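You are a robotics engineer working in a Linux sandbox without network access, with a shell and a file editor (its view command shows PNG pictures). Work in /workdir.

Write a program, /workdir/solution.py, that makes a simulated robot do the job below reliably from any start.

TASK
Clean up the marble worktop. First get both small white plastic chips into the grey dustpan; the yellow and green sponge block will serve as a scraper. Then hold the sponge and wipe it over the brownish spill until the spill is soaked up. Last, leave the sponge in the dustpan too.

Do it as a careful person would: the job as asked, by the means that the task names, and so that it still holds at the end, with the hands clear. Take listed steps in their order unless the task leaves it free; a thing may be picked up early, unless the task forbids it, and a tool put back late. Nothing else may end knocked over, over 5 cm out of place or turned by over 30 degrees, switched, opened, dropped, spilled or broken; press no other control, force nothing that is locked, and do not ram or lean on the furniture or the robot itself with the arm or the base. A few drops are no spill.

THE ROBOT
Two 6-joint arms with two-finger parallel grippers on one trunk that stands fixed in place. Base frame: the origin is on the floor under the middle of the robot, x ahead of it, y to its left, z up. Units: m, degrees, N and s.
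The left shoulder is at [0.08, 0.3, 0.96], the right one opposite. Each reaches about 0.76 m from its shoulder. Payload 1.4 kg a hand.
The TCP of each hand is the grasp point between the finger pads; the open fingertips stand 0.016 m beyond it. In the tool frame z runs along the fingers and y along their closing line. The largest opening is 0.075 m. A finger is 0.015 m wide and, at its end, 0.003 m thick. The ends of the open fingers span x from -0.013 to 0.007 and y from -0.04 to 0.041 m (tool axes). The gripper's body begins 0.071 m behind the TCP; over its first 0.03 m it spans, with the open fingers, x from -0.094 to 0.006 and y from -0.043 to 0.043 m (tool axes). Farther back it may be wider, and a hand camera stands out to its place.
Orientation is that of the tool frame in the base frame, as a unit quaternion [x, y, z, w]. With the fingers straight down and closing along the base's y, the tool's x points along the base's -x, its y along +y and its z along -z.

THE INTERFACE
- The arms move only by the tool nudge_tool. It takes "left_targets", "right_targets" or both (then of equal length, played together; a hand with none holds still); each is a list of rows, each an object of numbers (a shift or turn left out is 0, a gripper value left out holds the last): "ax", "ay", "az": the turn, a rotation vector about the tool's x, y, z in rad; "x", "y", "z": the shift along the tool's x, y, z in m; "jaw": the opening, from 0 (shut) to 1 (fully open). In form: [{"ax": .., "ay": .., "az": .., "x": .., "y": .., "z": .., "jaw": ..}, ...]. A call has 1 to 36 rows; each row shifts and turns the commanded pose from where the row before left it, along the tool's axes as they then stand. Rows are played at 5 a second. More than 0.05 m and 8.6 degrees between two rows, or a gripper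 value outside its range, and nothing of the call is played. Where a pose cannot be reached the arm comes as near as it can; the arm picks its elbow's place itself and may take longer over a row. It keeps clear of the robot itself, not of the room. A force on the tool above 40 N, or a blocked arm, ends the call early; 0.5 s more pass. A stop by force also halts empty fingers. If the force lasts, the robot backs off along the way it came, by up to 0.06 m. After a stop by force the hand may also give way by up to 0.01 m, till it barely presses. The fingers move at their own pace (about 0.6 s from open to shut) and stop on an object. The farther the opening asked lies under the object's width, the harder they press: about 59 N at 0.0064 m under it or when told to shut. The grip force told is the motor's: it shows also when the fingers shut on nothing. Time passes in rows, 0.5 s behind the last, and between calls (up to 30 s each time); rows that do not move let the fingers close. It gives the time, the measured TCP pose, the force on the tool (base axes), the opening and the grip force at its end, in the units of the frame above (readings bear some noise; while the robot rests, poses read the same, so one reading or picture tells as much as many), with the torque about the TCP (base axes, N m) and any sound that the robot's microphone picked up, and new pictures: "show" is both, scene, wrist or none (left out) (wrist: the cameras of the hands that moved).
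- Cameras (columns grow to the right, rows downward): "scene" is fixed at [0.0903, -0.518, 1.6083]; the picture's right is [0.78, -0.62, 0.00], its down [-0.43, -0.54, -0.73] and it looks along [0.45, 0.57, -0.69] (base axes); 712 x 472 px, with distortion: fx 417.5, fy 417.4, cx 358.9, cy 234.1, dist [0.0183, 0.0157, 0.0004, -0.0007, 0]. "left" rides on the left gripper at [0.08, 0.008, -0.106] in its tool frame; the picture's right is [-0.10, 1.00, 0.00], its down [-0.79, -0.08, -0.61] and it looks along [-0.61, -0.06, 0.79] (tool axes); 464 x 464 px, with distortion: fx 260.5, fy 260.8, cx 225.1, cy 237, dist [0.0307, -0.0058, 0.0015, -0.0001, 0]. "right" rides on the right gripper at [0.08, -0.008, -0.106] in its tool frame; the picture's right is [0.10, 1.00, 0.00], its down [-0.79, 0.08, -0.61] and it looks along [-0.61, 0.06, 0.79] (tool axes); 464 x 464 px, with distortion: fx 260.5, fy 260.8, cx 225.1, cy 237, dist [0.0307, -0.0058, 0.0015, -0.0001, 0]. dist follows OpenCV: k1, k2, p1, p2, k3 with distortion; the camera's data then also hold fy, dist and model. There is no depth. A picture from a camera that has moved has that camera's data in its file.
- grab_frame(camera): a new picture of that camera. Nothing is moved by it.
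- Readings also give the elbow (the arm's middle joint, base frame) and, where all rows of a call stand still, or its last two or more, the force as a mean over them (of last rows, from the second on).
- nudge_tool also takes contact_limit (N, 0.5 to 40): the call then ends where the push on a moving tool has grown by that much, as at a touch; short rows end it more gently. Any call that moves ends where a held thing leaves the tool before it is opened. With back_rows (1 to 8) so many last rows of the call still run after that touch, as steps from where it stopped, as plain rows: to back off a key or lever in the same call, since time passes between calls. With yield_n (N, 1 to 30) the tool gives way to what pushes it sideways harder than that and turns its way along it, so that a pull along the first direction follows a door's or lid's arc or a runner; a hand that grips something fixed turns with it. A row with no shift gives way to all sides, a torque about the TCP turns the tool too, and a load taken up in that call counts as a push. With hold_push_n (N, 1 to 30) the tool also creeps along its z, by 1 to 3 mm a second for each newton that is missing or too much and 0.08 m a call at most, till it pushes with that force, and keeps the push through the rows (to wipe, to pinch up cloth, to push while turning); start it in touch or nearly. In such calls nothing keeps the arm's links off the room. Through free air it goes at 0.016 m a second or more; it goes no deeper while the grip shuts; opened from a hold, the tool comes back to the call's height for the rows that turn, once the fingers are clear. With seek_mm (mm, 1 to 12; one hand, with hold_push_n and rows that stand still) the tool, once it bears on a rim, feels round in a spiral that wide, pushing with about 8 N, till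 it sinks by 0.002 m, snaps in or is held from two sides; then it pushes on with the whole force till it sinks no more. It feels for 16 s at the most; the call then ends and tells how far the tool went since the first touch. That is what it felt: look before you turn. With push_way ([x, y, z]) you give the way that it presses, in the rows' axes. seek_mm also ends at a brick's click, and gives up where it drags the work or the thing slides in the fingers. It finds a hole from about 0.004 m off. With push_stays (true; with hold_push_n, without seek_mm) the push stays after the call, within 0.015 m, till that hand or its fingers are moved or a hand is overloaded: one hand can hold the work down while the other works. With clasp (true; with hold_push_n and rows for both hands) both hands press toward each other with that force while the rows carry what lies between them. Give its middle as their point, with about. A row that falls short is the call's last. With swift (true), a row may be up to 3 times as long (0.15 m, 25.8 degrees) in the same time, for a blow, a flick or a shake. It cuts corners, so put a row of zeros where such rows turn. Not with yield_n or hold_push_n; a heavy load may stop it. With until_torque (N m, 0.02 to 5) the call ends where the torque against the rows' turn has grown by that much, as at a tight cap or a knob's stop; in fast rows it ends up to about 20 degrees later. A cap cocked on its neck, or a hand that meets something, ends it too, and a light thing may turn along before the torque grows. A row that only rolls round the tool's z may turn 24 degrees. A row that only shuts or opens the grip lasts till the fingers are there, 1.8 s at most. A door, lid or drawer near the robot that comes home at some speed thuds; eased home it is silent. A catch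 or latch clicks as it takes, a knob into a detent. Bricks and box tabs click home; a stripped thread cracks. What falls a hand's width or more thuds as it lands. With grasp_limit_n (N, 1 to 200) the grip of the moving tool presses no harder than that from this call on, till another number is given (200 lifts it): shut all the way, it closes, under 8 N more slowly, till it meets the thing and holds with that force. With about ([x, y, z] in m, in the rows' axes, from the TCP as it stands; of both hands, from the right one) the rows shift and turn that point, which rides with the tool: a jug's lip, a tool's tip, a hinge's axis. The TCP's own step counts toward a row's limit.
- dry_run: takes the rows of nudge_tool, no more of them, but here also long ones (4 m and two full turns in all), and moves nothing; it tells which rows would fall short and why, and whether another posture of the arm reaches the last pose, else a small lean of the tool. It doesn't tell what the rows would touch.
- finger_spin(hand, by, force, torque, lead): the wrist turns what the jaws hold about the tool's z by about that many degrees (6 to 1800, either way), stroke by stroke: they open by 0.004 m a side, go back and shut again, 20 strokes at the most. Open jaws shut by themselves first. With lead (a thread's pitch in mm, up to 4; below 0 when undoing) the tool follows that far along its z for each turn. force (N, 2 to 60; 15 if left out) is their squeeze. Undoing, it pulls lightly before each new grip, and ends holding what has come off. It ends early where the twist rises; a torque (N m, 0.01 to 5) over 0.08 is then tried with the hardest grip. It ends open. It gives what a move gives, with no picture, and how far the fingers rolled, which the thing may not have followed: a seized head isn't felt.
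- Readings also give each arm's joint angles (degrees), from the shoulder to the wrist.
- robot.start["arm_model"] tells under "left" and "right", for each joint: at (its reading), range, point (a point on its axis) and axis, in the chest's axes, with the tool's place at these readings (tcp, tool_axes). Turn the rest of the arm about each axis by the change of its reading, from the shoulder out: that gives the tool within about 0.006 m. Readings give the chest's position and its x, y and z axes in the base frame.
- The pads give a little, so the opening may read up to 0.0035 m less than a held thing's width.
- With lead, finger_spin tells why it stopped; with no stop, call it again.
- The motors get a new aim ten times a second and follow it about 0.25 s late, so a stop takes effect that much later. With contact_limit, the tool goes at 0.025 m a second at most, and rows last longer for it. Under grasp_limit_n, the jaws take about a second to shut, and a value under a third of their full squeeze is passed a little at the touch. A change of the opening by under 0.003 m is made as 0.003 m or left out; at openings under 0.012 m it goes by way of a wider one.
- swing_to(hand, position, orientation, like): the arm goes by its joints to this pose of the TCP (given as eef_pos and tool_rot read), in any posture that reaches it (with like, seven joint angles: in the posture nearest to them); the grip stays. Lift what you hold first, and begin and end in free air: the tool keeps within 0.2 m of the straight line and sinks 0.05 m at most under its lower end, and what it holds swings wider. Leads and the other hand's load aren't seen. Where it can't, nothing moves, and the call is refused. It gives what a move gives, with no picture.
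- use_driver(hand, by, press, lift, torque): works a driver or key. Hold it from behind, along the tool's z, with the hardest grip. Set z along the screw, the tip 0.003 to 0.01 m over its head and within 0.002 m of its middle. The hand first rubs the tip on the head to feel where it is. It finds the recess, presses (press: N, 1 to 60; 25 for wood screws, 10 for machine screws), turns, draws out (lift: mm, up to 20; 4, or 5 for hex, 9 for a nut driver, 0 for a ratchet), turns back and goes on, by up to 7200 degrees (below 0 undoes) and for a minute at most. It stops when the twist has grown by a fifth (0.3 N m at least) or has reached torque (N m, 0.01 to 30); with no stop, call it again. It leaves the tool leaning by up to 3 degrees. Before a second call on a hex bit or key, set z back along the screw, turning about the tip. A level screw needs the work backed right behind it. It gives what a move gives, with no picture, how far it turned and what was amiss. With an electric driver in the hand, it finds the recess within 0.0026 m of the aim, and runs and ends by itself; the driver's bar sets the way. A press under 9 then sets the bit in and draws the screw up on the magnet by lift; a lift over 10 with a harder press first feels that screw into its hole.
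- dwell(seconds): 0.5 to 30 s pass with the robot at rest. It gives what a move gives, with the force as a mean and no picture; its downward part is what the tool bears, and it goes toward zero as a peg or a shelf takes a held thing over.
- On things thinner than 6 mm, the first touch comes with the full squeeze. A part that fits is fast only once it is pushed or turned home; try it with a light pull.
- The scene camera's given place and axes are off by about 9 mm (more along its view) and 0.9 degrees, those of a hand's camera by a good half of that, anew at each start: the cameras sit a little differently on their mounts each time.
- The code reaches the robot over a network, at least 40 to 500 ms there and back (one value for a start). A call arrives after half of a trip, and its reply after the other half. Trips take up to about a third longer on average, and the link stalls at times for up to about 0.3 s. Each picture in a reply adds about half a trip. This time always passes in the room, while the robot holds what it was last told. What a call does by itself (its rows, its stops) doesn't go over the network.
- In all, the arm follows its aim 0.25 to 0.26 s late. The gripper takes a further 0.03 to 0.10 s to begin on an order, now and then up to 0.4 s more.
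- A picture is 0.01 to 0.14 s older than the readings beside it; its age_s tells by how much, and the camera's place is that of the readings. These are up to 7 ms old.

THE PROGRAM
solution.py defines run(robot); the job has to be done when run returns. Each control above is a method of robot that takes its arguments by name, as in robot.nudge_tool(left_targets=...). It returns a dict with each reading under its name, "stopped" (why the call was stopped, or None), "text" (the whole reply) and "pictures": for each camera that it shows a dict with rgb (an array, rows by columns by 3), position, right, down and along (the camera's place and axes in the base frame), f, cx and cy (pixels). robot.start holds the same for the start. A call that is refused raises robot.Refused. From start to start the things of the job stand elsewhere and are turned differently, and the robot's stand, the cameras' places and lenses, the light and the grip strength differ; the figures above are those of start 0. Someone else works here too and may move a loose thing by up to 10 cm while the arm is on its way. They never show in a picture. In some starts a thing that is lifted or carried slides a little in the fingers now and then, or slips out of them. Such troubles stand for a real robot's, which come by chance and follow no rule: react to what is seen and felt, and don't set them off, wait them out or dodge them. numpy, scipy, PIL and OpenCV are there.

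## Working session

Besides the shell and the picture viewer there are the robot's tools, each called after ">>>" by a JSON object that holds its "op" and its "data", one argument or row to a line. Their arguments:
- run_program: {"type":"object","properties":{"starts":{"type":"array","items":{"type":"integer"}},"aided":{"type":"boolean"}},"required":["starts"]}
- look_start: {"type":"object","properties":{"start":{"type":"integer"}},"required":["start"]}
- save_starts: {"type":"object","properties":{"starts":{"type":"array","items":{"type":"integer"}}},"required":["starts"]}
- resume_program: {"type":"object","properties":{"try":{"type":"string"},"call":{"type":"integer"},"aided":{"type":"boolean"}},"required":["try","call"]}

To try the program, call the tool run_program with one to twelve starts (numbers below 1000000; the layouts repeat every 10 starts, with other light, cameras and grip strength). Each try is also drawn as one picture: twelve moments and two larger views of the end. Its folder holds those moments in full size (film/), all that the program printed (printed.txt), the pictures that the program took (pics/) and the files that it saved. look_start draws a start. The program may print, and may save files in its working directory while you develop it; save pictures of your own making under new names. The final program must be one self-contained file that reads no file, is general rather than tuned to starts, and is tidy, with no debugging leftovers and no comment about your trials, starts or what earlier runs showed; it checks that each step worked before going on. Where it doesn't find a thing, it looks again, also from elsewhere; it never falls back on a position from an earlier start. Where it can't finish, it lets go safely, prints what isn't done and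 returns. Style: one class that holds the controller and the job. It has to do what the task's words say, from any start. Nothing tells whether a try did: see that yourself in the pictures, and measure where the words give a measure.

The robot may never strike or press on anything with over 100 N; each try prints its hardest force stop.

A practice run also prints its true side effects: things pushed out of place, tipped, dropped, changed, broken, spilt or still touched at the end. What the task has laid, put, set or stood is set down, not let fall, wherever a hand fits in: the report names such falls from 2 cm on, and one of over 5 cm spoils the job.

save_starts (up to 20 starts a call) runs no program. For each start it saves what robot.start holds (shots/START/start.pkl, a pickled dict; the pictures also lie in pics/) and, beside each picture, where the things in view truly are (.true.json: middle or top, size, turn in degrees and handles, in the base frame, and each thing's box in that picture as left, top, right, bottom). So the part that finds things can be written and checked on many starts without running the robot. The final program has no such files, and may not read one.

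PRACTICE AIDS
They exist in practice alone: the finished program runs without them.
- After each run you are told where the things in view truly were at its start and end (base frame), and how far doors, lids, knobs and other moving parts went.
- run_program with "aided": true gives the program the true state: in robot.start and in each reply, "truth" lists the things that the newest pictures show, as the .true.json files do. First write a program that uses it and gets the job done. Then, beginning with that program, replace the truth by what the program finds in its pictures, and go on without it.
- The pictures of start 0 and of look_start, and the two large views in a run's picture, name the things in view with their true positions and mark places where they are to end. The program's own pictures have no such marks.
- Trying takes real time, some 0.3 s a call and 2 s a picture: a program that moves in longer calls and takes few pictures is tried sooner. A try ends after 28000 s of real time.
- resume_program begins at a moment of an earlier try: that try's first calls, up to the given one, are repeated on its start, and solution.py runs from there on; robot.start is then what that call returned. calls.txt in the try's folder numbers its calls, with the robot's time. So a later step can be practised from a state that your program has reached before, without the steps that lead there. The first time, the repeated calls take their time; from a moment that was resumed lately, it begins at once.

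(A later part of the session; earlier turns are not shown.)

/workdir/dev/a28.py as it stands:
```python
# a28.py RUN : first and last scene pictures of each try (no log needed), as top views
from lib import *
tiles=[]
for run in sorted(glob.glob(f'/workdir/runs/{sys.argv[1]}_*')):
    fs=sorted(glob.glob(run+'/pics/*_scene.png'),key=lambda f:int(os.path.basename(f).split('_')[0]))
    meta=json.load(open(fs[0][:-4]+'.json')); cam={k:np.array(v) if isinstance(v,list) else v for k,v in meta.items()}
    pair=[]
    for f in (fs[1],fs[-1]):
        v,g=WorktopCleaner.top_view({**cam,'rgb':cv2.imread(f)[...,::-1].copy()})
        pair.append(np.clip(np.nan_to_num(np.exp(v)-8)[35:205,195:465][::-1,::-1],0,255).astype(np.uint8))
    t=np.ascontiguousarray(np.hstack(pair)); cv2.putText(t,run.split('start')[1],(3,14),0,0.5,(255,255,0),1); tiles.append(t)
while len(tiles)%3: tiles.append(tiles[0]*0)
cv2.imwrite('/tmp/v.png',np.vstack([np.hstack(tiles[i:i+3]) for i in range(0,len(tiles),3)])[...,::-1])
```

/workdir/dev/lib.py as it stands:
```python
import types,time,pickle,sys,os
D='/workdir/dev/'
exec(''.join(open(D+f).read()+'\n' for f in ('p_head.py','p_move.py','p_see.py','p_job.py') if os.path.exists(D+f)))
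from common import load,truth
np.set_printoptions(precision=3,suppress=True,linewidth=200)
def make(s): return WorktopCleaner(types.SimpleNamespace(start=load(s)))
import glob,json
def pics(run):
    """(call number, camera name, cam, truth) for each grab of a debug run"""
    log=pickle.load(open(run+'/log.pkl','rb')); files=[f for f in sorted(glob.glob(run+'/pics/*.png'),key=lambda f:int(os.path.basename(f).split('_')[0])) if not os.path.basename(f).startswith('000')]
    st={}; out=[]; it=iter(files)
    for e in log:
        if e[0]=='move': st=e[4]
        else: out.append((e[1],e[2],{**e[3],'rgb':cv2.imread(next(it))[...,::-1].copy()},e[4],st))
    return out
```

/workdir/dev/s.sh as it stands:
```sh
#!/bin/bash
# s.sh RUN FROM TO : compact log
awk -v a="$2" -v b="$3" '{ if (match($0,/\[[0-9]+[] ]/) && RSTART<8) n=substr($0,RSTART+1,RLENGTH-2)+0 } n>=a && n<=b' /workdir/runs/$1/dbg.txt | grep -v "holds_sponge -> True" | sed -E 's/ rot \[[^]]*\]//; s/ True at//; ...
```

>>> {"op": "run_program", "data": {
  "starts": [1,11,21,31,41,9,19,2,13,24,8,10],
  "aided": true
}}

```text
start 1: the program ran to its end; ended at 715 s after 457 calls; force stops 0; side effects: none; picture: runs/060_start1/film.png
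truly, at the start (base frame, m): corner block middle [0.636, -0.285, 0.928], turned 59.0 degrees; dustpan middle [0.678, -0.06, 0.952], turned -180.0 degrees; corner block middle [0.546, -0.377, 0.928], turned 39.0 degrees; sponge middle [0.571, 0.269, 0.936]; work glove middle [0.796, 0.323, 0.929]; work glove middle [0.83, -0.23, 0.929]
truly, at the end (base frame, m): corner block middle [0.662, -0.033, 0.932], turned 119.0 degrees; dustpan middle [0.68, -0.056, 0.952], turned -179.0 degrees; corner block middle [0.667, -0.009, 0.931], turned 119.0 degrees; sponge middle [0.599, -0.038, 0.941]
truly, parts that move: middle near drawer runner slides from 0 (shut) to 400 (open) mm: 0 at the start, 0 to 0 on the way, 0 at the end; worktop drill trigger slides from 0 (shut) to 7 (open) mm: -0 at the start, -0 to -0 on the way, -0 at the end; worktop drill direction switch slides from -4 (shut) to 4 (open) mm: 4 at the start, 4 to 4 on the way, 4 at the end; top near drawer runner slides from 0 (shut) to 400 (open) mm: 0 at the start, 0 to 0 on the way, 0 at the end
calls 72 chips [(0.176, -0.16, 0.928, 105.0), (0.067, -0.239, 0.928, 78.0)] sponge [(0.049, 0.35)] []
undone 0 {'take_sponge': 6, 'lay_sponge': 6, 'scrape_once': 2, 'lift_pan_along': 4, 'wipe ': 2, 'holds_sponge -> False': 0, 'locate_sponge': 1, 'nudge_sponge': 0} !! 1 []

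start 11: the program ran to its end; ended at 754 s after 489 calls; force stops 0; side effects: none; picture: runs/060_start11/film.png
truly, at the start (base frame, m): corner block middle [0.636, -0.285, 0.928], turned 59.0 degrees; dustpan middle [0.678, -0.06, 0.952], turned -180.0 degrees; corner block middle [0.546, -0.377, 0.928], turned 39.0 degrees; sponge middle [0.571, 0.269, 0.936]; work glove middle [0.796, 0.323, 0.929]; work glove middle [0.83, -0.23, 0.929]
truly, at the end (base frame, m): corner block middle [0.618, -0.05, 0.932], turned 26.0 degrees; dustpan middle [0.673, -0.053, 0.952], turned 179.0 degrees; corner block middle [0.638, -0.034, 0.932], turned -63.0 degrees; sponge middle [0.594, 0.03, 0.94]
truly, parts that move: middle near drawer runner slides from 0 (shut) to 400 (open) mm: 0 at the start, 0 to 0 on the way, 0 at the end; worktop drill direction switch slides from -4 (shut) to 4 (open) mm: 4 at the start, 4 to 4 on the way, 4 at the end; worktop drill trigger slides from 0 (shut) to 7 (open) mm: -0 at the start, -0 to -0 on the way, -0 at the end; top near drawer runner slides from 0 (shut) to 400 (open) mm: 0 at the start, 0 to 0 on the way, 0 at the end
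calls 80 chips [(0.179, -0.221, 0.928, 102.0), (0.055, -0.229, 0.928, -14.0)] sponge [(0.121, 0.39)] []
undone 0 {'take_sponge': 5, 'lay_sponge': 5, 'scrape_once': 2, 'lift_pan_along': 4, 'wipe ': 2, 'holds_sponge -> False': 0, 'locate_sponge': 2, 'nudge_sponge': 2} !! 5 []

start 21: the program ran to its end; ended at 1043 s after 667 calls; force stops 0; side effects: none; picture: runs/060_start21/film.png
truly, at the start (base frame, m): corner block middle [0.636, -0.285, 0.928], turned 59.0 degrees; dustpan middle [0.678, -0.06, 0.952], turned -180.0 degrees; corner block middle [0.546, -0.377, 0.928], turned 39.0 degrees; sponge middle [0.571, 0.269, 0.936]; work glove middle [0.796, 0.323, 0.929]; work glove middle [0.83, -0.23, 0.929]
truly, at the end (base frame, m): corner block middle [0.594, -0.133, 0.932], turned -15.0 degrees; dustpan middle [0.678, -0.061, 0.952], turned 180.0 degrees; corner block middle [0.651, -0.031, 0.932], turned -153.0 degrees; sponge middle [0.58, -0.041, 0.942]
truly, parts that move: middle near drawer runner slides from 0 (shut) to 400 (open) mm: 0 at the start, 0 to 0 on the way, 0 at the end; worktop drill trigger slides from 0 (shut) to 7 (open) mm: -0 at the start, -0 to -0 on the way, -0 at the end; worktop drill direction switch slides from -4 (shut) to 4 (open) mm: 4 at the start, 4 to 4 on the way, 4 at the end; top near drawer runner slides from 0 (shut) to 400 (open) mm: 0 at the start, 0 to 0 on the way, 0 at the end
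calls 84 chips [(0.181, -0.233, 0.928, 78.0), (0.062, -0.175, 0.928, 104.0)] sponge [(0.133, 0.34)] []
undone 0 {'take_sponge': 7, 'lay_sponge': 7, 'scrape_once': 3, 'lift_pan_along': 5, 'wipe ': 2, 'holds_sponge -> False': 2, 'locate_sponge': 4, 'nudge_sponge': 3} !! 10 []

start 31: the program ran to its end; ended at 727 s after 499 calls; force stops 0; side effects: none; picture: runs/060_start31/film.png
truly, at the start (base frame, m): corner block middle [0.636, -0.285, 0.928], turned 59.0 degrees; dustpan middle [0.678, -0.06, 0.952], turned -180.0 degrees; corner block middle [0.546, -0.377, 0.928], turned 39.0 degrees; sponge middle [0.571, 0.269, 0.936]; work glove middle [0.796, 0.323, 0.929]; work glove middle [0.83, -0.23, 0.929]
truly, at the end (base frame, m): corner block middle [0.635, -0.042, 0.932], turned -100.0 degrees; dustpan middle [0.675, -0.049, 0.952], turned -179.0 degrees; corner block middle [0.624, -0.018, 0.932], turned 30.0 degrees; sponge middle [0.594, 0.031, 0.94]
truly, parts that move: worktop drill direction switch slides from -4 (shut) to 4 (open) mm: 4 at the start, 4 to 4 on the way, 4 at the end; worktop drill trigger slides from 0 (shut) to 7 (open) mm: -0 at the start, -0 to -0 on the way, -0 at the end; top near drawer runner slides from 0 (shut) to 400 (open) mm: 0 at the start, 0 to 0 on the way, 0 at the end
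calls 91 chips [(0.182, -0.201, 0.928, 83.0), (0.036, -0.278, 0.928, 126.0)] sponge [(0.139, 0.323)] []
undone 0 {'take_sponge': 6, 'lay_sponge': 6, 'scrape_once': 2, 'lift_pan_along': 5, 'wipe ': 2, 'holds_sponge -> False': 0, 'locate_sponge': 1, 'nudge_sponge': 0} !! 2 []

start 41: the program ran to its end; ended at 740 s after 498 calls; force stops 0; side effects: none; picture: runs/060_start41/film.png
truly, at the start (base frame, m): corner block middle [0.636, -0.285, 0.928], turned 59.0 degrees; dustpan middle [0.678, -0.06, 0.952], turned -180.0 degrees; corner block middle [0.546, -0.377, 0.928], turned 39.0 degrees; sponge middle [0.571, 0.269, 0.936]; work glove middle [0.796, 0.323, 0.929]; work glove middle [0.83, -0.23, 0.929]
truly, at the end (base frame, m): corner block middle [0.626, -0.067, 0.932], turned -83.0 degrees; dustpan middle [0.681, -0.063, 0.952], turned -180.0 degrees; corner block middle [0.63, -0.032, 0.932], turned -91.0 degrees; sponge middle [0.598, 0.019, 0.941]
truly, parts that move: worktop drill direction switch slides from -4 (shut) to 4 (open) mm: 4 at the start, 4 to 4 on the way, 4 at the end; worktop drill trigger slides from 0 (shut) to 7 (open) mm: -0 at the start, -0 to -0 on the way, -0 at the end; top near drawer runner slides from 0 (shut) to 400 (open) mm: 0 at the start, 0 to 0 on the way, 0 at the end
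calls 83 chips [(0.186, -0.184, 0.928, 95.0), (0.05, -0.333, 0.928, -38.0)] sponge [(0.064, 0.358)] []
undone 0 {'take_sponge': 6, 'lay_sponge': 6, 'scrape_once': 3, 'lift_pan_along': 4, 'wipe ': 2, 'holds_sponge -> False': 0, 'locate_sponge': 1, 'nudge_sponge': 0} !! 0 []

start 9: the program ran to its end; ended at 567 s after 373 calls; force stops 0; side effects: none; picture: runs/060_start9/film.png
truly, at the start (base frame, m): corner block middle [0.597, -0.217, 0.928], turned -141.0 degrees; dustpan middle [0.628, -0.06, 0.952], turned -180.0 degrees; corner block middle [0.63, -0.27, 0.928], turned -66.0 degrees; sponge middle [0.526, 0.254, 0.936]; work glove middle [0.746, 0.323, 0.929]
truly, at the end (base frame, m): corner block middle [0.576, -0.092, 0.932], turned 105.0 degrees; dustpan middle [0.633, -0.07, 0.952], turned -180.0 degrees; corner block middle [0.527, -0.036, 0.932], turned 101.0 degrees; sponge middle [0.609, -0.028, 0.94]
truly, parts that move: worktop drill trigger slides from 0 (shut) to 7 (open) mm: -0 at the start, -0 to -0 on the way, -0 at the end; worktop drill direction switch slides from -4 (shut) to 4 (open) mm: 4 at the start, 4 to 4 on the way, 4 at the end; middle near drawer runner slides from 0 (shut) to 400 (open) mm: 0 at the start, 0 to 0 on the way, 0 at the end
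calls 65 chips [(0.155, -0.157, 0.928, -141.0), (0.189, -0.21, 0.928, -66.0)] sponge [(0.088, 0.388)] ['chip missed', 'chip missed']
undone 0 {'take_sponge': 5, 'lay_sponge': 5, 'scrape_once': 1, 'lift_pan_along': 4, 'wipe ': 2, 'holds_sponge -> False': 0, 'locate_sponge': 1, 'nudge_sponge': 0} !! 3 []

start 19: the program ran to its end; ended at 749 s after 411 calls; force stops 0; side effects: none; picture: runs/060_start19/film.png
truly, at the start (base frame, m): corner block middle [0.597, -0.217, 0.928], turned -141.0 degrees; dustpan middle [0.628, -0.06, 0.952], turned -180.0 degrees; corner block middle [0.63, -0.27, 0.928], turned -66.0 degrees; sponge middle [0.526, 0.254, 0.936]; work glove middle [0.746, 0.323, 0.929]
truly, at the end (base frame, m): corner block middle [0.58, -0.063, 0.932], turned 114.0 degrees; dustpan middle [0.635, -0.062, 0.952], turned -179.0 degrees; corner block middle [0.568, -0.026, 0.932], turned -90.0 degrees; sponge middle [0.551, -0.11, 0.941]
truly, parts that move: worktop drill trigger slides from 0 (shut) to 7 (open) mm: -0 at the start, -0 to -0 on the way, -0 at the end; worktop drill direction switch slides from -4 (shut) to 4 (open) mm: 4 at the start, 4 to 4 on the way, 4 at the end; top near drawer runner slides from 0 (shut) to 400 (open) mm: 0 at the start, 0 to 0 on the way, 0 at the end
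calls 72 chips [(0.155, -0.157, 0.928, -141.0), (0.025, -0.164, 0.928, -62.0)] sponge [(0.051, 0.405)] ['chip missed']
undone 0 {'take_sponge': 5, 'lay_sponge': 5, 'scrape_once': 2, 'lift_pan_along': 4, 'wipe ': 2, 'holds_sponge -> False': 0, 'locate_sponge': 1, 'nudge_sponge': 0} !! 3 []

start 2: the program ran to its end; ended at 771 s after 414 calls; force stops 0; side effects: none; picture: runs/060_start2/film.png
truly, at the start (base frame, m): corner block middle [0.584, -0.17, 0.928], turned 69.0 degrees; dustpan middle [0.628, -0.01, 0.952], turned -180.0 degrees; corner block middle [0.619, -0.295, 0.928], turned -41.0 degrees; sponge middle [0.587, 0.327, 0.936]; work glove middle [0.746, 0.373, 0.929]
truly, at the end (base frame, m): corner block middle [0.562, -0.011, 0.932], turned 97.0 degrees; dustpan middle [0.618, -0.013, 0.952], turned 179.0 degrees; corner block middle [0.578, -0.002, 0.932], turned -78.0 degrees; sponge middle [0.522, -0.058, 0.942]
truly, parts that move: middle near drawer runner slides from 0 (shut) to 400 (open) mm: 0 at the start, 0 to 0 on the way, 0 at the end; worktop drill trigger slides from 0 (shut) to 7 (open) mm: -0 at the start, -0 to -0 on the way, -0 at the end; worktop drill direction switch slides from -4 (shut) to 4 (open) mm: 4 at the start, 4 to 4 on the way, 4 at the end
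calls 75 chips [(0.178, -0.181, 0.928, 135.0), (0.16, -0.28, 0.928, 21.0)] sponge [(0.117, 0.415)] []
undone 0 {'take_sponge': 5, 'lay_sponge': 5, 'scrape_once': 2, 'lift_pan_along': 4, 'wipe ': 2, 'holds_sponge -> False': 0, 'locate_sponge': 1, 'nudge_sponge': 0} !! 2 []

start 13: the program ran to its end; ended at 716 s after 408 calls; force stops 0; side effects: none; picture: runs/060_start13/film.png
truly, at the start (base frame, m): corner block middle [0.553, -0.315, 0.928], turned 73.0 degrees; dustpan middle [0.628, -0.01, 0.952], turned -180.0 degrees; corner block middle [0.624, -0.283, 0.928], turned 111.0 degrees; sponge middle [0.502, 0.409, 0.936]; work glove middle [0.746, 0.373, 0.929]
truly, at the end (base frame, m): corner block middle [0.588, -0.023, 0.932], turned -66.0 degrees; dustpan middle [0.627, -0.019, 0.952], turned -178.0 degrees; corner block middle [0.571, -0.025, 0.932], turned 113.0 degrees; sponge middle [0.561, 0.036, 0.94]
truly, parts that move: middle near drawer runner slides from 0 (shut) to 400 (open) mm: 0 at the start, 0 to 0 on the way, 0 at the end; worktop drill trigger slides from 0 (shut) to 7 (open) mm: -0 at the start, -0 to -0 on the way, -0 at the end; worktop drill direction switch slides from -4 (shut) to 4 (open) mm: 4 at the start, 4 to 4 on the way, 4 at the end; top near drawer runner slides from 0 (shut) to 400 (open) mm: 0 at the start, 0 to 0 on the way, 0 at the end
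calls 76 chips [(0.208, -0.208, 0.928, 85.0), (0.038, -0.295, 0.928, 117.0)] sponge [(0.104, 0.32)] []
undone 0 {'take_sponge': 5, 'lay_sponge': 5, 'scrape_once': 2, 'lift_pan_along': 4, 'wipe ': 2, 'holds_sponge -> False': 0, 'locate_sponge': 1, 'nudge_sponge': 0} !! 3 []

start 24: the program ran to its end; ended at 635 s after 432 calls; force stops 0; side effects: none; picture: runs/060_start24/film.png
truly, at the start (base frame, m): corner block middle [0.48, -0.227, 0.928], turned -73.0 degrees; dustpan middle [0.628, -0.01, 0.952], turned -180.0 degrees; corner block middle [0.595, -0.157, 0.928], turned 168.0 degrees; sponge middle [0.565, 0.408, 0.936]; work glove middle [0.746, 0.373, 0.929]
truly, at the end (base frame, m): corner block middle [0.537, 0.048, 0.932], turned 173.0 degrees; dustpan middle [0.624, -0.011, 0.952], turned -180.0 degrees; corner block middle [0.566, -0.014, 0.932], turned 116.0 degrees; sponge middle [0.541, -0.06, 0.941]
truly, parts that move: middle near drawer runner slides from 0 (shut) to 400 (open) mm: 0 at the start, 0 to 0 on the way, 0 at the end; worktop drill direction switch slides from -4 (shut) to 4 (open) mm: 4 at the start, 4 to 4 on the way, 4 at the end; worktop drill trigger slides from 0 (shut) to 7 (open) mm: -0 at the start, -0 to -0 on the way, -0 at the end
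calls 85 chips [(0.184, -0.253, 0.928, -84.0), (0.082, -0.213, 0.928, -139.0)] sponge [(0.15, 0.313)] []
undone 0 {'take_sponge': 5, 'lay_sponge': 5, 'scrape_once': 2, 'lift_pan_along': 4, 'wipe ': 2, 'holds_sponge -> False': 0, 'locate_sponge': 1, 'nudge_sponge': 0} !! 1 []

start 8: the program ran to its end; ended at 701 s after 410 calls; force stops 0; side effects: none; picture: runs/060_start8/film.png
truly, at the start (base frame, m): corner block middle [0.52, -0.132, 0.928], turned 75.0 degrees; dustpan middle [0.628, 0.04, 0.952], turned -180.0 degrees; corner block middle [0.544, -0.175, 0.928], turned 11.0 degrees; sponge middle [0.496, 0.41, 0.936]; top near drawer runner middle [0.705, -0.356, 0.818], slid to 0.0 (shut 0.0, open 0.4)
truly, at the end (base frame, m): corner block middle [0.586, 0.069, 0.932], turned 124.0 degrees; dustpan middle [0.63, 0.03, 0.952], turned 179.0 degrees; corner block middle [0.584, 0.037, 0.932], turned 113.0 degrees; sponge middle [0.543, -0.015, 0.941]
truly, parts that move: top near drawer runner slides from 0 (shut) to 400 (open) mm: 0 at the start, 0 to 0 on the way, 0 at the end; worktop drill direction switch slides from -4 (shut) to 4 (open) mm: 4 at the start, 4 to 4 on the way, 4 at the end; worktop drill trigger slides from 0 (shut) to 7 (open) mm: -0 at the start, -0 to -0 on the way, -0 at the end
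calls 68 chips [(0.079, -0.171, 0.928, 75.0), (0.027, -0.195, 0.928, 27.0)] sponge [(0.127, 0.349)] ['chip missed']
undone 0 {'take_sponge': 5, 'lay_sponge': 5, 'scrape_once': 2, 'lift_pan_along': 4, 'wipe ': 2, 'holds_sponge -> False': 0, 'locate_sponge': 1, 'nudge_sponge': 0} !! 5 []

start 10: the program ran to its end; ended at 655 s after 411 calls; force stops 0; side effects: none; picture: runs/060_start10/film.png
truly, at the start (base frame, m): corner block middle [0.648, -0.13, 0.928], turned 149.0 degrees; dustpan middle [0.628, 0.04, 0.952], turned -180.0 degrees; corner block middle [0.648, -0.298, 0.928], turned 171.0 degrees; sponge middle [0.528, 0.438, 0.936]; top near drawer runner middle [0.705, -0.356, 0.818], slid to 0.0 (shut 0.0, open 0.4)
truly, at the end (base frame, m): corner block middle [0.572, 0.038, 0.932], turned 110.0 degrees; dustpan middle [0.632, 0.032, 0.952], turned -178.0 degrees; corner block middle [0.584, 0.052, 0.932], turned 110.0 degrees; sponge middle [0.546, -0.029, 0.942]
truly, parts that move: top near drawer runner slides from 0 (shut) to 400 (open) mm: 0 at the start, 0 to 0 on the way, 0 at the end; middle near drawer runner slides from 0 (shut) to 400 (open) mm: 0 at the start, 0 to 0 on the way, 0 at the end; worktop drill direction switch slides from -4 (shut) to 4 (open) mm: 4 at the start, 4 to 4 on the way, 4 at the end; worktop drill trigger slides from 0 (shut) to 7 (open) mm: -0 at the start, -0 to -0 on the way, -0 at the end
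calls 68 chips [(0.207, -0.17, 0.928, 149.0), (0.039, -0.15, 0.928, -152.0)] sponge [(0.137, 0.392)] ['chip stays']
undone 0 {'take_sponge': 5, 'lay_sponge': 5, 'scrape_once': 2, 'lift_pan_along': 4, 'wipe ': 2, 'holds_sponge -> False': 0, 'locate_sponge': 1, 'nudge_sponge': 0} !! 4 []
```

```bash
cd /workdir/dev && python3 a28.py 060 >/dev/null 2>&1; ./s.sh 060_start21 84 700 | grep "s\] \|holds_sponge -> False\|!! .*stopped" | grep -v "lookout\|hold_pan\|let_go" | cut -c1-120 | head -70
```

```text
[91 128s] align_hand_camera left
[97 139s] align_hand_camera right
[103 149s] align_scene_camera left
[116 162s] lay_sponge left 0.563 0.45 10
 [116 162s] take_sponge left ((36, 0.012), (42, 0.012), (30, 0.012), (45, 0.012))
 [120 170s] grip_sponge left -18.46 (36, 0.012)
[137 189s] move_pan 
 [143 206s] lift_pan_along left (0.095, 45) ([0.616 -0.062 -0.75], [0.588 -0.03 8.444], [0.573 -0.048 17.639], [0.562 -0
 [160 241s] lift_pan_along right (0.13, 43) ([0.574 -0.056 26.333], [0.554 -0.044 35.611], [0.551 -0.018 44.889], [0.552
[177 268s] lay_sponge left 0.523 -0.125 -30
 [177 268s] take_sponge left ((45, 0.026))
 [181 278s] grip_sponge left 10.24 (45, 0.026)
[199 307s] align_scene_camera right
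[215 325s] take_sponge right ((42, 0.012))
 [219 334s] grip_sponge right -31 (42, 0.012)
 [226] holds_sponge -> False 0.1 
 [229 347s] nudge_sponge right
 [239 361s] locate_sponge right
 [241 366s] nudge_sponge right
 [253 387s] locate_sponge right
 [259 400s] grip_sponge right 34.15 (42, 0.012)
 [288 435s] grip_sponge right -9.989 (42, 0.012)
 !! 309 stopped in row 1 (right hand): the held thing left the tool; the commanded pose is now the measured one ["right 
 [317 469s] grip_sponge right -27.6 (45, 0.037)
 [323] holds_sponge -> False 0.0 
 [336 496s] nudge_sponge right
 [349 515s] locate_sponge right
 [355 527s] grip_sponge right -38.48 (42, 0.012)
 !! 360 stopped in row 2 (right hand): the held thing left the tool; the commanded pose is now the measured one ["right 
[366 542s] scrape_once [0.535 -0.224 0.92] <(23, 3)>
 !! 381 stopped in row 3 (right hand): the held thing left the tool; the commanded pose is now the measured one ["right 
[391 591s] scrape_once [0.652 -0.288 0.92] <(23, 3)>
 !! 405 stopped in row 3 (right hand): the held thing left the tool; the commanded pose is now the measured one ["right 
[415 639s] scrape_once [0.659 -0.122 0.92] <(8, 3)>
[438 682s] lay_sponge right 0.5105 -0.11 -15
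[449 700s] lay_sponge left 0.5505 0.45 10
 [449 700s] take_sponge left ((36, 0.012), (42, 0.012), (30, 0.012), (45, 0.012))
 [455 717s] lay_sponge right 0.5105 -0.11 -30
 [455 717s] take_sponge right ((36, 0.012), (42, 0.012), (30, 0.012), (45, 0.012))
 [464 727s] grip_sponge right -17.53 (36, 0.012)
 !! 468 stopped in row 1 (right hand): the held thing left the tool; the commanded pose is now the measured one ["right 
 [489 769s] lay_sponge right 0.5105 -0.1 -30
 [489 769s] take_sponge right ((36, 0.012), (42, 0.012), (30, 0.012), (45, 0.012))
 [498 780s] grip_sponge right -32.51 (36, 0.012)
 !! 503 stopped in row 3 (right hand): the held thing left the tool; the commanded pose is now the measured one ["right 
 [526 818s] grip_sponge left -32.17 (45, 0.037)
[547 846s] move_pan 
 [551 856s] lift_pan_along right (0.115, 38) ([0.578 -0.001 79.], [0.549 -0.002 69.031], [0.541 0.002 59.062], [0.538 -0
 [568 887s] lift_pan_along left (0.095, 45) ([0.539 -0.051 27.906], [0.56 -0.05 18.354], [0.575 -0.032 8.802], [0.608 -0
 [585 916s] lift_pan_along left (0.095, 45) ([0.596 -0.048 -5.], [0.608 -0.067 -0.75])
[601 937s] take_sponge left ((45, 0.026))
 [605 944s] grip_sponge left 11.21 (45, 0.026)
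 !! 610 stopped in row 3 (left hand): the held thing left the tool; the commanded pose is now the measured one ["left jo
[612 953s] wipe <(1532, 3)>
 !! 622 stopped in row 4 (left hand): the held thing left the tool; the commanded pose is now the measured one ["left jo
[628 984s] wipe <(659, 3)>
 !! 637 stopped in row 9 (left hand): the held thing left the tool; the commanded pose is now the measured one ["left jo
 !! 639 stopped in row 4 (left hand): the held thing left the tool; the commanded pose is now the measured one ["left jo
[647 1014s] lay_sponge left 0.5738 -0.05154 -18.75
[663 1035s] locate_sponge left
```

View /tmp/v.png

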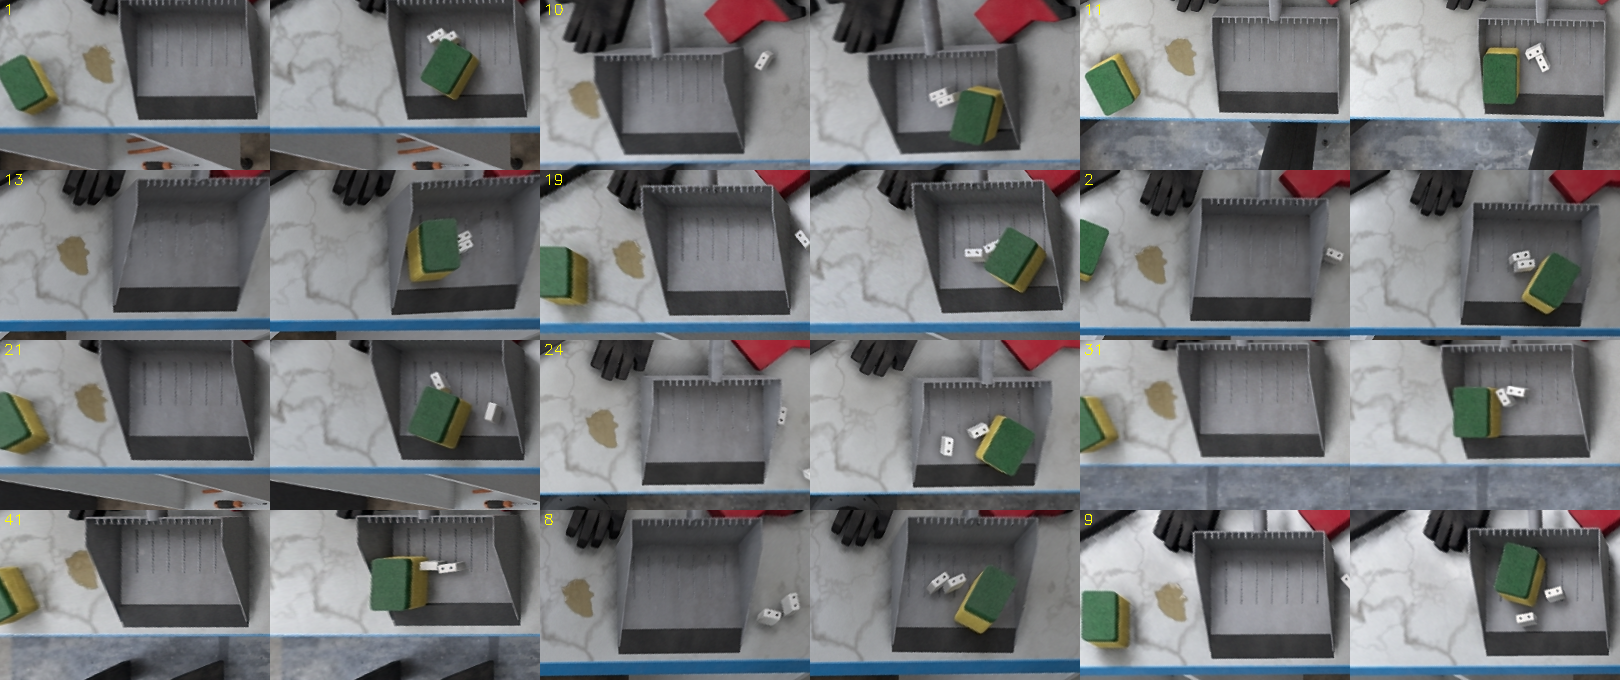

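```bash
cd /workdir/dev && ./s.sh 060_start21 215 230; echo ...; ./s.sh 060_start21 259 325 | grep -v " r \[" | cut -c1-135; echo; ./s.sh 060_start11 80 500 | grep -B6 "nudge_sponge" | cut -c1-140 | head -20
```

```text
[215] has_strokes -> True 1.3s
[215 325s] take_sponge right ((42, 0.012))
 [216] r [0.503 -0.09 1.027] err [-2. 0. 2.] F [2.7, 1.0, 2.5] w 0.0749
 [217] r [0.505 -0.088 0.987] err [1. 1. -13.] F [8.2, 7.0, 3.2] w 0.0749
 [218] r [0.504 -0.09 0.999] err [-0. -0. 4.] F [-1.2, -0.5, -0.5] w 0.0749
 [219] sight_sponge -> {at=[0.513 -0.093 0.936], yaw=149, lean=[-0.187 0.103], standing=False, whole=True, misfit=0.002597, doubt=0.0048} 
 [219 334s] grip_sponge right -31 (42, 0.012)
 [220] r [0.503 -0.086 0.978] err [1. 1. -1.] F [7.5, 4.9, 2.7] w 0.0749
 [221] sight_sponge -> {at=[0.512 -0.093 0.941], yaw=-31.03, lean=[-0.183 0.097], standing=False, whole=True, misfit=0.002899, doubt=0.005283} 
 [222] r [0.502 -0.09 0.958] err [-0. -3. 6.] F [3.0, 2.6, 3.1] w 0.0749
 [223] r [0.503 -0.085 0.956] err [1. 2. 4.] F [4.7, 3.2, 2.8] w 0.0749
 [224] r [0.501 -0.088 0.951] err [-1. -1. -1.] F [-2.8, -1.7, -0.2] w 0.0749
 [225] jaws -> 0.036 
 [226] r [0.5 -0.088 0.98] err [-1. -0. -6.] F [-3.5, -2.0, -2.5] w 0.036
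 [226] holds_sponge -> False 0.1 
 [226 344s] let_go right
 [227] jaws -> 0.0749 
 [228] r [0.501 -0.087 0.997] err [0. 0. 2.] F [-5.0, -2.9, -2.8] w 0.0749
 T sponge [0.531, -0.119, 0.954] 0.989
 [229] sight_sponge -> {at=[0.513 -0.093 0.94], yaw=140, lean=[-0.112 0.049], standing=True, whole=True, misfit=0.007871, doubt=0.01221} 
 [229 347s] nudge_sponge right
 [230] r [0.501 -0.087 1.026] err [0. -0. 1.] F [-4.3, -3.9, -2.1] w 0.0749
...
 [259] sight_sponge -> {at=[0.54 -0.053 0.947], yaw=34.15, lean=[0.023 0.039], standing=False, whole=True, misfit=0.002303, doubt=0.003
 [259 400s] grip_sponge right 34.15 (42, 0.012)
 T sponge [0.563, -0.061, 0.946] 0.967
 [261] sight_sponge -> {at=[0.541 -0.062 0.951], yaw=26.77, lean=[-0.186 0.064], standing=False, whole=True, misfit=0.002662, doubt=0.0
 T sponge [0.566, -0.068, 0.949] 0.976
 [263] sight_sponge -> {at=[0.544 -0.071 0.954], yaw=19.61, lean=[-0.341 0.048], standing=False, whole=True, misfit=0.002833, doubt=0.0
 T sponge [0.569, -0.082, 0.954] 0.988
 [265] sight_sponge -> {at=[0.546 -0.081 0.961], yaw=8.475, lean=[-0.628 0.096], standing=False, whole=True, misfit=0.005063, doubt=0.0
 T sponge [0.588, -0.081, 0.944] 0.965
 [268] sight_sponge -> {at=[0.568 -0.074 0.946], yaw=-28.52, lean=[-0.199 0.074], standing=False, whole=True, misfit=0.004122, doubt=0.
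 [268 408s] let_go right
 [269] jaws -> 0.0749 
 [271] sight_sponge -> {at=[0.569 -0.074 0.945], yaw=150.7, lean=[-0.197 0.079], standing=False, whole=True, misfit=0.004196, doubt=0.0
 [274] jaws -> 0.036 
 [275] jaws -> 0.0749 
 T sponge [0.591, -0.088, 0.943] 0.964
 [277] sight_sponge -> {at=[0.571 -0.08 0.946], yaw=160.1, lean=[-0.209 0.066], standing=False, whole=True, misfit=0.00504, doubt=0.007
 [280] jaws -> 0.0364 
 [281] jaws -> 0.0749 
 T sponge [0.592, -0.089, 0.942] 0.964
 [283] sight_sponge -> {at=[0.573 -0.081 0.945], yaw=-19.48, lean=[-0.214 0.067], standing=False, whole=True, misfit=0.005935, doubt=0.
 T sponge [0.599, -0.094, 0.947] 0.968
 [288] sight_sponge -> {at=[0.582 -0.064 0.949], yaw=170, lean=[0.136 0.01], standing=False, whole=True, misfit=0.002384, doubt=0.00425
 [288 435s] grip_sponge right -9.989 (42, 0.012)
 T sponge [0.598, -0.099, 0.941] 0.961
 [293] sight_sponge -> {at=[0.578 -0.079 0.944], yaw=-12.49, lean=[-0.213 0.053], standing=False, whole=True, misfit=0.004436, doubt=0.
 T sponge [0.596, -0.102, 0.943] 0.969
 [295] sight_sponge -> {at=[0.574 -0.09 0.95], yaw=-13.19, lean=[-0.331 0.157], standing=False, whole=True, misfit=0.003031, doubt=0.00
 T sponge [0.59, -0.118, 0.954] 0.991
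 [299] sight_sponge -> None 
 [299 444s] let_go right
 [300] jaws -> 0.0749 
 T sponge [0.604, -0.106, 0.941] 0.961
 [302] sight_sponge -> {at=[0.583 -0.093 0.946], yaw=155.2, lean=[-0.182 0.062], standing=False, whole=True, misfit=0.00253, doubt=0.00
 [304] jaws -> 0.0367 
 [305] jaws -> 0.0745 
 T sponge [0.605, -0.106, 0.941] 0.961
 [307] sight_sponge -> {at=[0.584 -0.093 0.946], yaw=-25.48, lean=[-0.176 0.061], standing=False, whole=True, misfit=0.002277, doubt=0.
 !! 309 stopped in row 1 (right hand): the held thing left the tool; the commanded pose is now the measured one ["right joints allow a 
 [309] jaws -> 0.036 
 [310] jaws -> 0.0749 
 T sponge [0.608, -0.106, 0.941] 0.961
 [312] sight_sponge -> {at=[0.587 -0.094 0.946], yaw=152.6, lean=[-0.173 0.058], standing=False, whole=True, misfit=0.00273, doubt=0.00
 [317] sight_sponge -> {at=[0.592 -0.086 0.938], yaw=-27.6, lean=[-0.19 0.057], standing=False, whole=True, misfit=0.003259, doubt=0.00
 [317 469s] grip_sponge right -27.6 (45, 0.037)
 [320] sight_sponge -> {at=[0.589 -0.084 0.944], yaw=-28.7, lean=[-0.193 0.051], standing=False, whole=True, misfit=0.004328, doubt=0.0
 [322] jaws -> 0.0367 
 [323] holds_sponge -> False 0.0 
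 [323 478s] let_go right
 [324] jaws -> 0.0745 
 T sponge [0.617, -0.102, 0.941] 0.963
 [325] sight_sponge -> {at=[0.597 -0.081 0.945], yaw=140.9, lean=[-0.191 0.045], standing=False, whole=True, misfit=0.003341, doubt=0.0

 [105] jaws -> 0.015 
 !! 107 None ["right hand out of reach, approached as far as the arm can: row 1 (row 1: the arm can't take that pose from this posture; shor
 [107] jaws -> 0.0746 
[109] r [0.154 -0.525 1.022] err [-11. 2. -3.] F [2.1, -2.6, 2.8] w 0.0746
[109 157s] align_scene_camera left
 [110] sponge_in -> {at=[0.63 0.314 0.92], yaw=53.53, lean=[0. 0.], standing=False, whole=True, misfit=0.005067, doubt=0.004769} 
 [110 157s] nudge_sponge left
--
 T sponge [0.61, 0.33, 0.936] 0.952
 [142] sight_sponge -> {at=[0.615 0.33 0.92], yaw=62.75, lean=[0. 0.], standing=False, whole=True, misfit=0.00276, doubt=0.002841} 
 [142 193s] let_go left
 [143] jaws -> 0.0746 
 [144] l [0.595 0.325 0.993] err [-0. 0. -2.] F [-5.4, 0.8, -1.7] w 0.0746
 [145] sight_sponge -> {at=[0.615 0.33 0.92], yaw=63.07, lean=[0. 0.], standing=False, whole=True, misfit=0.00206, doubt=0.001981} 
 [145 195s] nudge_sponge left
```

```bash
cd /workdir/dev && ./s.sh 060_start21 97 103; ./s.sh 060_start21 188 215 | cut -c1-170; tail -1 /workdir/runs/060_start21/dbg.txt; ./s.sh 060_start21 336 366 | grep -v " r \["; ./s.sh 060_start21 438 530 | grep "sight_sponge\|T sponge\|s\] " | cut -c1-125
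```

```text
[97] l [0.168 0.528 1.027] err [3. 1. 2.] F [2.4, 3.5, 4.0] w 0.0749
[97 139s] align_hand_camera right
 [98] r [0.474 -0.298 1.028] err [-1. 2. 3.] F [-10.6, -0.5, -6.2] w 0.0749
 [99] jaws -> 0.0154 
 [101] jaws -> 0.0749 
[103] r [0.168 -0.526 1.027] err [2. 0. 2.] F [3.3, -2.8, 3.6] w 0.0749
[103 149s] align_scene_camera left
 [188] l [0.538 0.444 1.03] err [0. -1. 7.] F [-0.4, 0.6, 0.7] w 0.0374
 [189] l [0.477 -0.091 1.026] err [-2. 0. 3.] F [7.6, -7.6, 5.8] w 0.0374
 [190] l [0.499 -0.112 0.974] err [-2. 0. -0.] F [-7.8, 9.7, -4.2] w 0.0374
 T sponge [0.528, -0.11, 0.963] 0.982
 [192] l [0.504 -0.114 0.954] err [4. -2. -3.] F [4.2, -5.7, 2.8] w 0.0374
 [193] l [0.503 -0.114 0.951] err [3. -2. 7.] F [9.2, -9.8, 4.5] w 0.0374
 [193 296s] let_go left
 [194] jaws -> 0.0749 
 [195] l [0.488 -0.1 0.98] err [0. -0. -15.] F [5.2, -5.6, 1.2] w 0.0749
 [196] l [0.489 -0.1 1.] err [1. 0. 5.] F [6.4, -6.2, 2.1] w 0.0749
 T sponge [0.531, -0.115, 0.939] 0.959
 [197] sight_sponge -> {at=[0.522 -0.134 0.926], yaw=149, lean=[0. 0.], standing=False, whole=True, misfit=0.002862, doubt=0.003759} 
[198] l [0.478 -0.089 1.024] err [-0. 0. -1.] F [-0.7, 1.1, -3.0] w 0.0749
[199] l [0.163 0.529 1.026] err [-3. 3. 1.] F [0.4, -1.9, -1.1] w 0.0749
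[199 307s] align_scene_camera right
 [200] sponge_in -> {at=[0.533 -0.114 0.92], yaw=-31.44, lean=[0. 0.], standing=False, whole=True, misfit=0.01014, doubt=0.009546} 
 [201] r [0.496 -0.12 1.027] err [1. -1. 2.] F [6.0, 2.9, 4.4] w 0.0749
 [202] r [0.522 -0.107 0.998] err [-1. 1. -2.] F [-9.2, -6.4, -5.0] w 0.0749
 [203] r [0.522 -0.108 0.995] err [-1. -1. -1.] F [-9.3, -8.0, -4.4] w 0.0749
 [204] sight_sponge -> {at=[0.516 -0.091 0.936], yaw=-30.35, lean=[-0.173 0.103], standing=False, whole=True, misfit=0.002523, doubt=0.004309} 
 [205] r [0.496 -0.119 1.02] err [1. 0. -5.] F [8.3, 5.2, 3.5] w 0.0749
 [206] r [0.478 -0.098 1.023] err [-0. 1. -2.] F [7.7, 4.1, 4.3] w 0.0749
 [207] r [0.491 -0.092 1.03] err [-1. -0. 10.] F [-5.3, -3.0, -2.1] w 0.0749
 [208] r [0.491 -0.091 1.012] err [-1. 0. -3.] F [6.6, 4.4, 3.0] w 0.0749
 [209] sight_sponge -> {at=[0.515 -0.096 0.937], yaw=-30.97, lean=[-0.181 0.099], standing=False, whole=True, misfit=0.002409, doubt=0.004812} 
 [210] r [0.479 -0.097 1.016] err [1. 1. -9.] F [4.2, 3.6, 0.8] w 0.0749
 [211] r [0.163 -0.527 1.024] err [-2. -0. -1.] F [2.2, -2.8, 3.5] w 0.0749
 [212] sponge_in -> {at=[0.533 -0.114 0.92], yaw=-31.47, lean=[0. 0.], standing=False, whole=True, misfit=0.009493, doubt=0.008934} 
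 [213] find_edge -> [0.03 0.479] 
[214] find_pan -> [0.579 -0.003 80.] 
[215] has_strokes -> True 1.3s
[215 325s] take_sponge right ((42, 0.012))
mounts {'left': array([0.003, 0.005, 0.006]), 'right': array([ 0.004,  0.011, -0.016])} leans {'left': array([-2.419,  0.634,  2.224]), 'right': array([ 5.155, -1.747, -4.658])} sinks {'left': np.float64(0.02), 'right': np.float64(0.02)} scene [-0.015  0.019 -0.001  0.     0.023 -0.028] edge 0.4805000000000001 leeway {'left': array([ 0.017, -0.017,  0.   ]), 'right': array([0., 0., 0.])}
 [336] sight_sponge -> {at=[0.598 -0.082 0.945], yaw=139.1, lean=[-0.19 0.048], standing=False, whole=True, misfit=0.003174, doubt=0.005933} 
 [336 496s] nudge_sponge right
 [340] sight_sponge -> {at=[0.598 -0.1 0.946], yaw=138.6, lean=[-0.148 0.062], standing=False, whole=True, misfit=0.002784, doubt=0.004891} 
 [341] jaws -> 0.0073 
 [349] jaws -> 0.0749 
 [349 515s] locate_sponge right
 T dustpa [0.597, 0.05, 0.952] -98.0 0 [0.92, 0.984] C=[0.588 -0.011 0.952]
 T sponge [0.553, -0.149, 0.937] 0.954
 [351] sponge_in -> {at=[0.539 -0.136 0.92], yaw=-40.5, lean=[0. 0.], standing=False, whole=True, misfit=0.004133, doubt=0.00389} 
 [355] sight_sponge -> {at=[0.541 -0.122 0.924], yaw=141.5, lean=[0. 0.], standing=False, whole=True, misfit=0.002289, doubt=0.003405} 
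 [355 527s] grip_sponge right -38.48 (42, 0.012)
 [358] sight_sponge -> {at=[0.538 -0.121 0.928], yaw=-38.46, lean=[-0. 0.002], standing=False, whole=True, misfit=0.002827, doubt=0.003004} 
 !! 360 stopped in row 2 (right hand): the held thing left the tool; the commanded pose is now the measured one ["right joints allow a turn about the 
 [360] jaws -> 0.036 
 T sponge [0.555, -0.148, 0.972] 0.995
[362 536s] lookout right <(12, 3)>
 T sponge [0.57, -0.612, 0.977] 1.001
[366] find_pan -> [0.578 -0.004 79.75] 
[366] chips_in -> ([0.535 -0.224 0.92], [0.652 -0.288 0.92]) 
[366 542s] scrape_once [0.535 -0.224 0.92] <(23, 3)>
 [366 542s] hold_pan
[438 682s] lay_sponge right 0.5105 -0.11 -15
 T sponge [0.532, -0.129, 0.958] 0.979
 [444 691s] let_go right
 T sponge [0.537, -0.128, 0.938] 0.955
 [447] sight_sponge -> {at=[0.516 -0.11 0.926], yaw=162.1, lean=[0. 0.], standing=False, whole=True, misfit=0.002318, doubt=0
[449 700s] lay_sponge left 0.5505 0.45 10
 [449 700s] take_sponge left ((36, 0.012), (42, 0.012), (30, 0.012), (45, 0.012))
 [453] sight_sponge -> {at=[0.533 -0.145 0.922], yaw=161.8, lean=[0. 0.], standing=False, whole=True, misfit=0.003318, doubt=
 [455 717s] lay_sponge right 0.5105 -0.11 -30
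 [455 717s] take_sponge right ((36, 0.012), (42, 0.012), (30, 0.012), (45, 0.012))
 [459] sight_sponge -> {at=[0.519 -0.11 0.926], yaw=162.9, lean=[0. 0.], standing=False, whole=True, misfit=0.002021, doubt=0
 [464] sight_sponge -> {at=[0.519 -0.111 0.928], yaw=-17.53, lean=[0. 0.], standing=False, whole=True, misfit=0.002275, doubt
 [464 727s] grip_sponge right -17.53 (36, 0.012)
 [466] sight_sponge -> {at=[0.519 -0.112 0.929], yaw=-17.49, lean=[-0. 0.001], standing=False, whole=True, misfit=0.001956, d
 T sponge [0.54, -0.125, 0.971] 0.993
 T sponge [0.53, -0.137, 0.946] 0.966
 [477 742s] let_go right
 T sponge [0.531, -0.135, 0.937] 0.955
 [480] sight_sponge -> {at=[0.517 -0.112 0.925], yaw=-32.65, lean=[0. 0.], standing=False, whole=True, misfit=0.002477, doubt
 [486] sight_sponge -> {at=[0.527 -0.151 0.923], yaw=146.9, lean=[0. 0.], standing=False, whole=True, misfit=0.003614, doubt=
 [489 769s] lay_sponge right 0.5105 -0.1 -30
 [489 769s] take_sponge right ((36, 0.012), (42, 0.012), (30, 0.012), (45, 0.012))
 [493] sight_sponge -> {at=[0.52 -0.113 0.924], yaw=147.7, lean=[0. 0.], standing=False, whole=True, misfit=0.002093, doubt=0
 [498] sight_sponge -> {at=[0.519 -0.111 0.926], yaw=147.5, lean=[0. 0.], standing=False, whole=True, misfit=0.002562, doubt=
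 [498 780s] grip_sponge right -32.51 (36, 0.012)
 [500] sight_sponge -> {at=[0.517 -0.113 0.927], yaw=-32.92, lean=[-0.001 0.], standing=False, whole=True, misfit=0.002535, d
 T sponge [0.533, -0.132, 0.971] 0.992
 T sponge [0.526, -0.125, 0.949] 0.971
 [511 796s] let_go right
 T sponge [0.528, -0.125, 0.938] 0.956
 [514] sight_sponge -> {at=[0.513 -0.101 0.926], yaw=149.1, lean=[0. 0.], standing=False, whole=True, misfit=0.002651, doubt=
 [521] sight_sponge -> {at=[0.525 -0.143 0.925], yaw=-31.63, lean=[0. 0.], standing=False, whole=True, misfit=0.003158, doubt
 [526] sight_sponge -> {at=[0.522 -0.141 0.924], yaw=147.8, lean=[0. 0.], standing=False, whole=True, misfit=0.00263, doubt=0
 [526 818s] grip_sponge left -32.17 (45, 0.037)
 [528] sight_sponge -> {at=[0.522 -0.142 0.923], yaw=-32.69, lean=[-0. -0.], standing=False, whole=True, misfit=0.003288, dou
```

```bash
cd /workdir/dev && grep -n "def find_sponge" -A62 p_see.py
```

```text
59:    def find_sponge(self, cam, near, within, **hints):
60-        """The sponge's pose if it shows within a distance of a place, or None."""
61-        for masks in self.sponge_masks(cam):
62-            ray = cast(cam, np.argwhere(masks[1]).mean(0)[::-1], TOP + SPONGE[2] / 2)[0] - cam["position"]
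63-            by_size = cam["f"] * SPONGE[0] / np.sqrt(masks[1].sum())
64-            middle = cam["position"] + ray * min(1.0, by_size / norm(ray))
65-            if (np.abs(middle - near)[:2] < np.add(within, 0.03)).all() and abs(middle[2] - TOP) < 0.1:
66-                sponge = self.fit_sponge(cam, masks, middle, **hints)
67-                if sponge["misfit"] < 0.06 and (np.abs(sponge["at"] - near)[:2] < within).all():
68-                    return sponge
69-        return None
70-
71-    @staticmethod
72-    def fit_sponge(cam, masks, middle, pivot=None, play=0.02, known_yaw=None):
73-        """The sponge's pose from its outlines.
74-
75-        For a hand camera, pivot is the TCP: its true height is then fitted too, and its lean
76-        within about the play (rad).
77-        "standing" tells that it is on a long side, with its green face to the left of its yaw.
78-        """
79-        ways = heading(np.arange(0, 360, 15))[:, :2].T
80-        reach, clipped = [], []
81-        for mask in masks:
82-            pixels = np.argwhere(mask)[:, ::-1]
83-            outermost = pixels[np.argmax(pixels @ ways, 0)]
84-            reach.append((pixels @ ways).max(0))
85-            clipped.append(((outermost < 2) | (outermost > np.array(mask.shape[::-1]) - 3)).any(1))
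86-        flat = [rounded_box(*SPONGE[:2], low, SPONGE[2]) for low in (SPONGE[2] - PAD, 0.001)]
87-        standing = [box[:, [0, 2, 1]] + [0, -SPONGE[2] / 2, SPONGE[1] / 2] for box in flat]
88-
89-        def misses(v, boxes):
90-            view = cam if pivot is None else moved_camera(cam, -v[3] * UP, [v[4], v[5], 0], pivot)
91-            # The green layer of a standing sponge may be mostly hidden behind the yellow one.
92-            cuts, weights = (clipped, (1.0, 0.4)) if boxes is flat else ((True, clipped[1]), (1.0, 1.0))
93-            out = []
94-            for box, seen, cut, weight in zip(boxes, reach, cuts, weights):
95-                miss = (project(view, placed(box, v[0], v[1], v[2] * 100)) @ ways).max(0) - seen
96-                out.append(weight * np.where(cut, np.minimum(miss, 0), miss))
97-            return np.concatenate(out + [v[3:] / [0.004, play, play]])
98-
99-        span, away = np.sqrt(masks[1].sum()) + 30, heading(bearing(middle - cam["position"]))
100-        guesses = [(flat, [known_yaw], 0.02)] if known_yaw is not None else []
101-        fits = []
102-        for boxes, yaws, enough in (*guesses, (flat, range(0, 180, 30), 0.008), (standing, range(0, 360, 60), 0)):
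103-            for yaw in yaws:
104-                start = min(([*(middle + beyond * away)[:2], yaw / 100, 0, 0, 0] for beyond in (0, 0.015, 0.03, 0.045)),
105-                            key=lambda v: np.abs(misses(np.array(v), boxes)).sum())
106-                fit = least_squares(misses, start, args=(boxes,), loss="soft_l1",
107-                                    x_scale=[0.01, 0.01, 0.1, 0.01, 0.05, 0.05], max_nfev=30)
108-                errors = np.abs(fit.fun) / span * (1.0 if boxes is flat else 2.5)
109-                fits.append({"at": np.array([*fit.x[:2], TOP + fit.x[3]]), "yaw": fit.x[2] * 100, "lean": fit.x[4:],
110-                             "standing": boxes is standing, "whole": not np.any(clipped[0]),
111-                             "misfit": errors[:-3].mean(), "doubt": errors.mean()})
112-            best = min(fits, key=lambda each: each["doubt"])
113-            if best["doubt"] < enough:
114-                break
115-        return best
116-
117-    @staticmethod
118-    def pan_edges():
119-        """Points along the dustpan's edges, the way across each, and which side is the brighter."""
120-        d, w = PAN_HALF_DEPTH, PAN_HALF_WIDTH
121-        lines = [((-d, 0.002 - w, 0), (-d, w - 0.002, 0), (-1, 0, 0), 1),
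```

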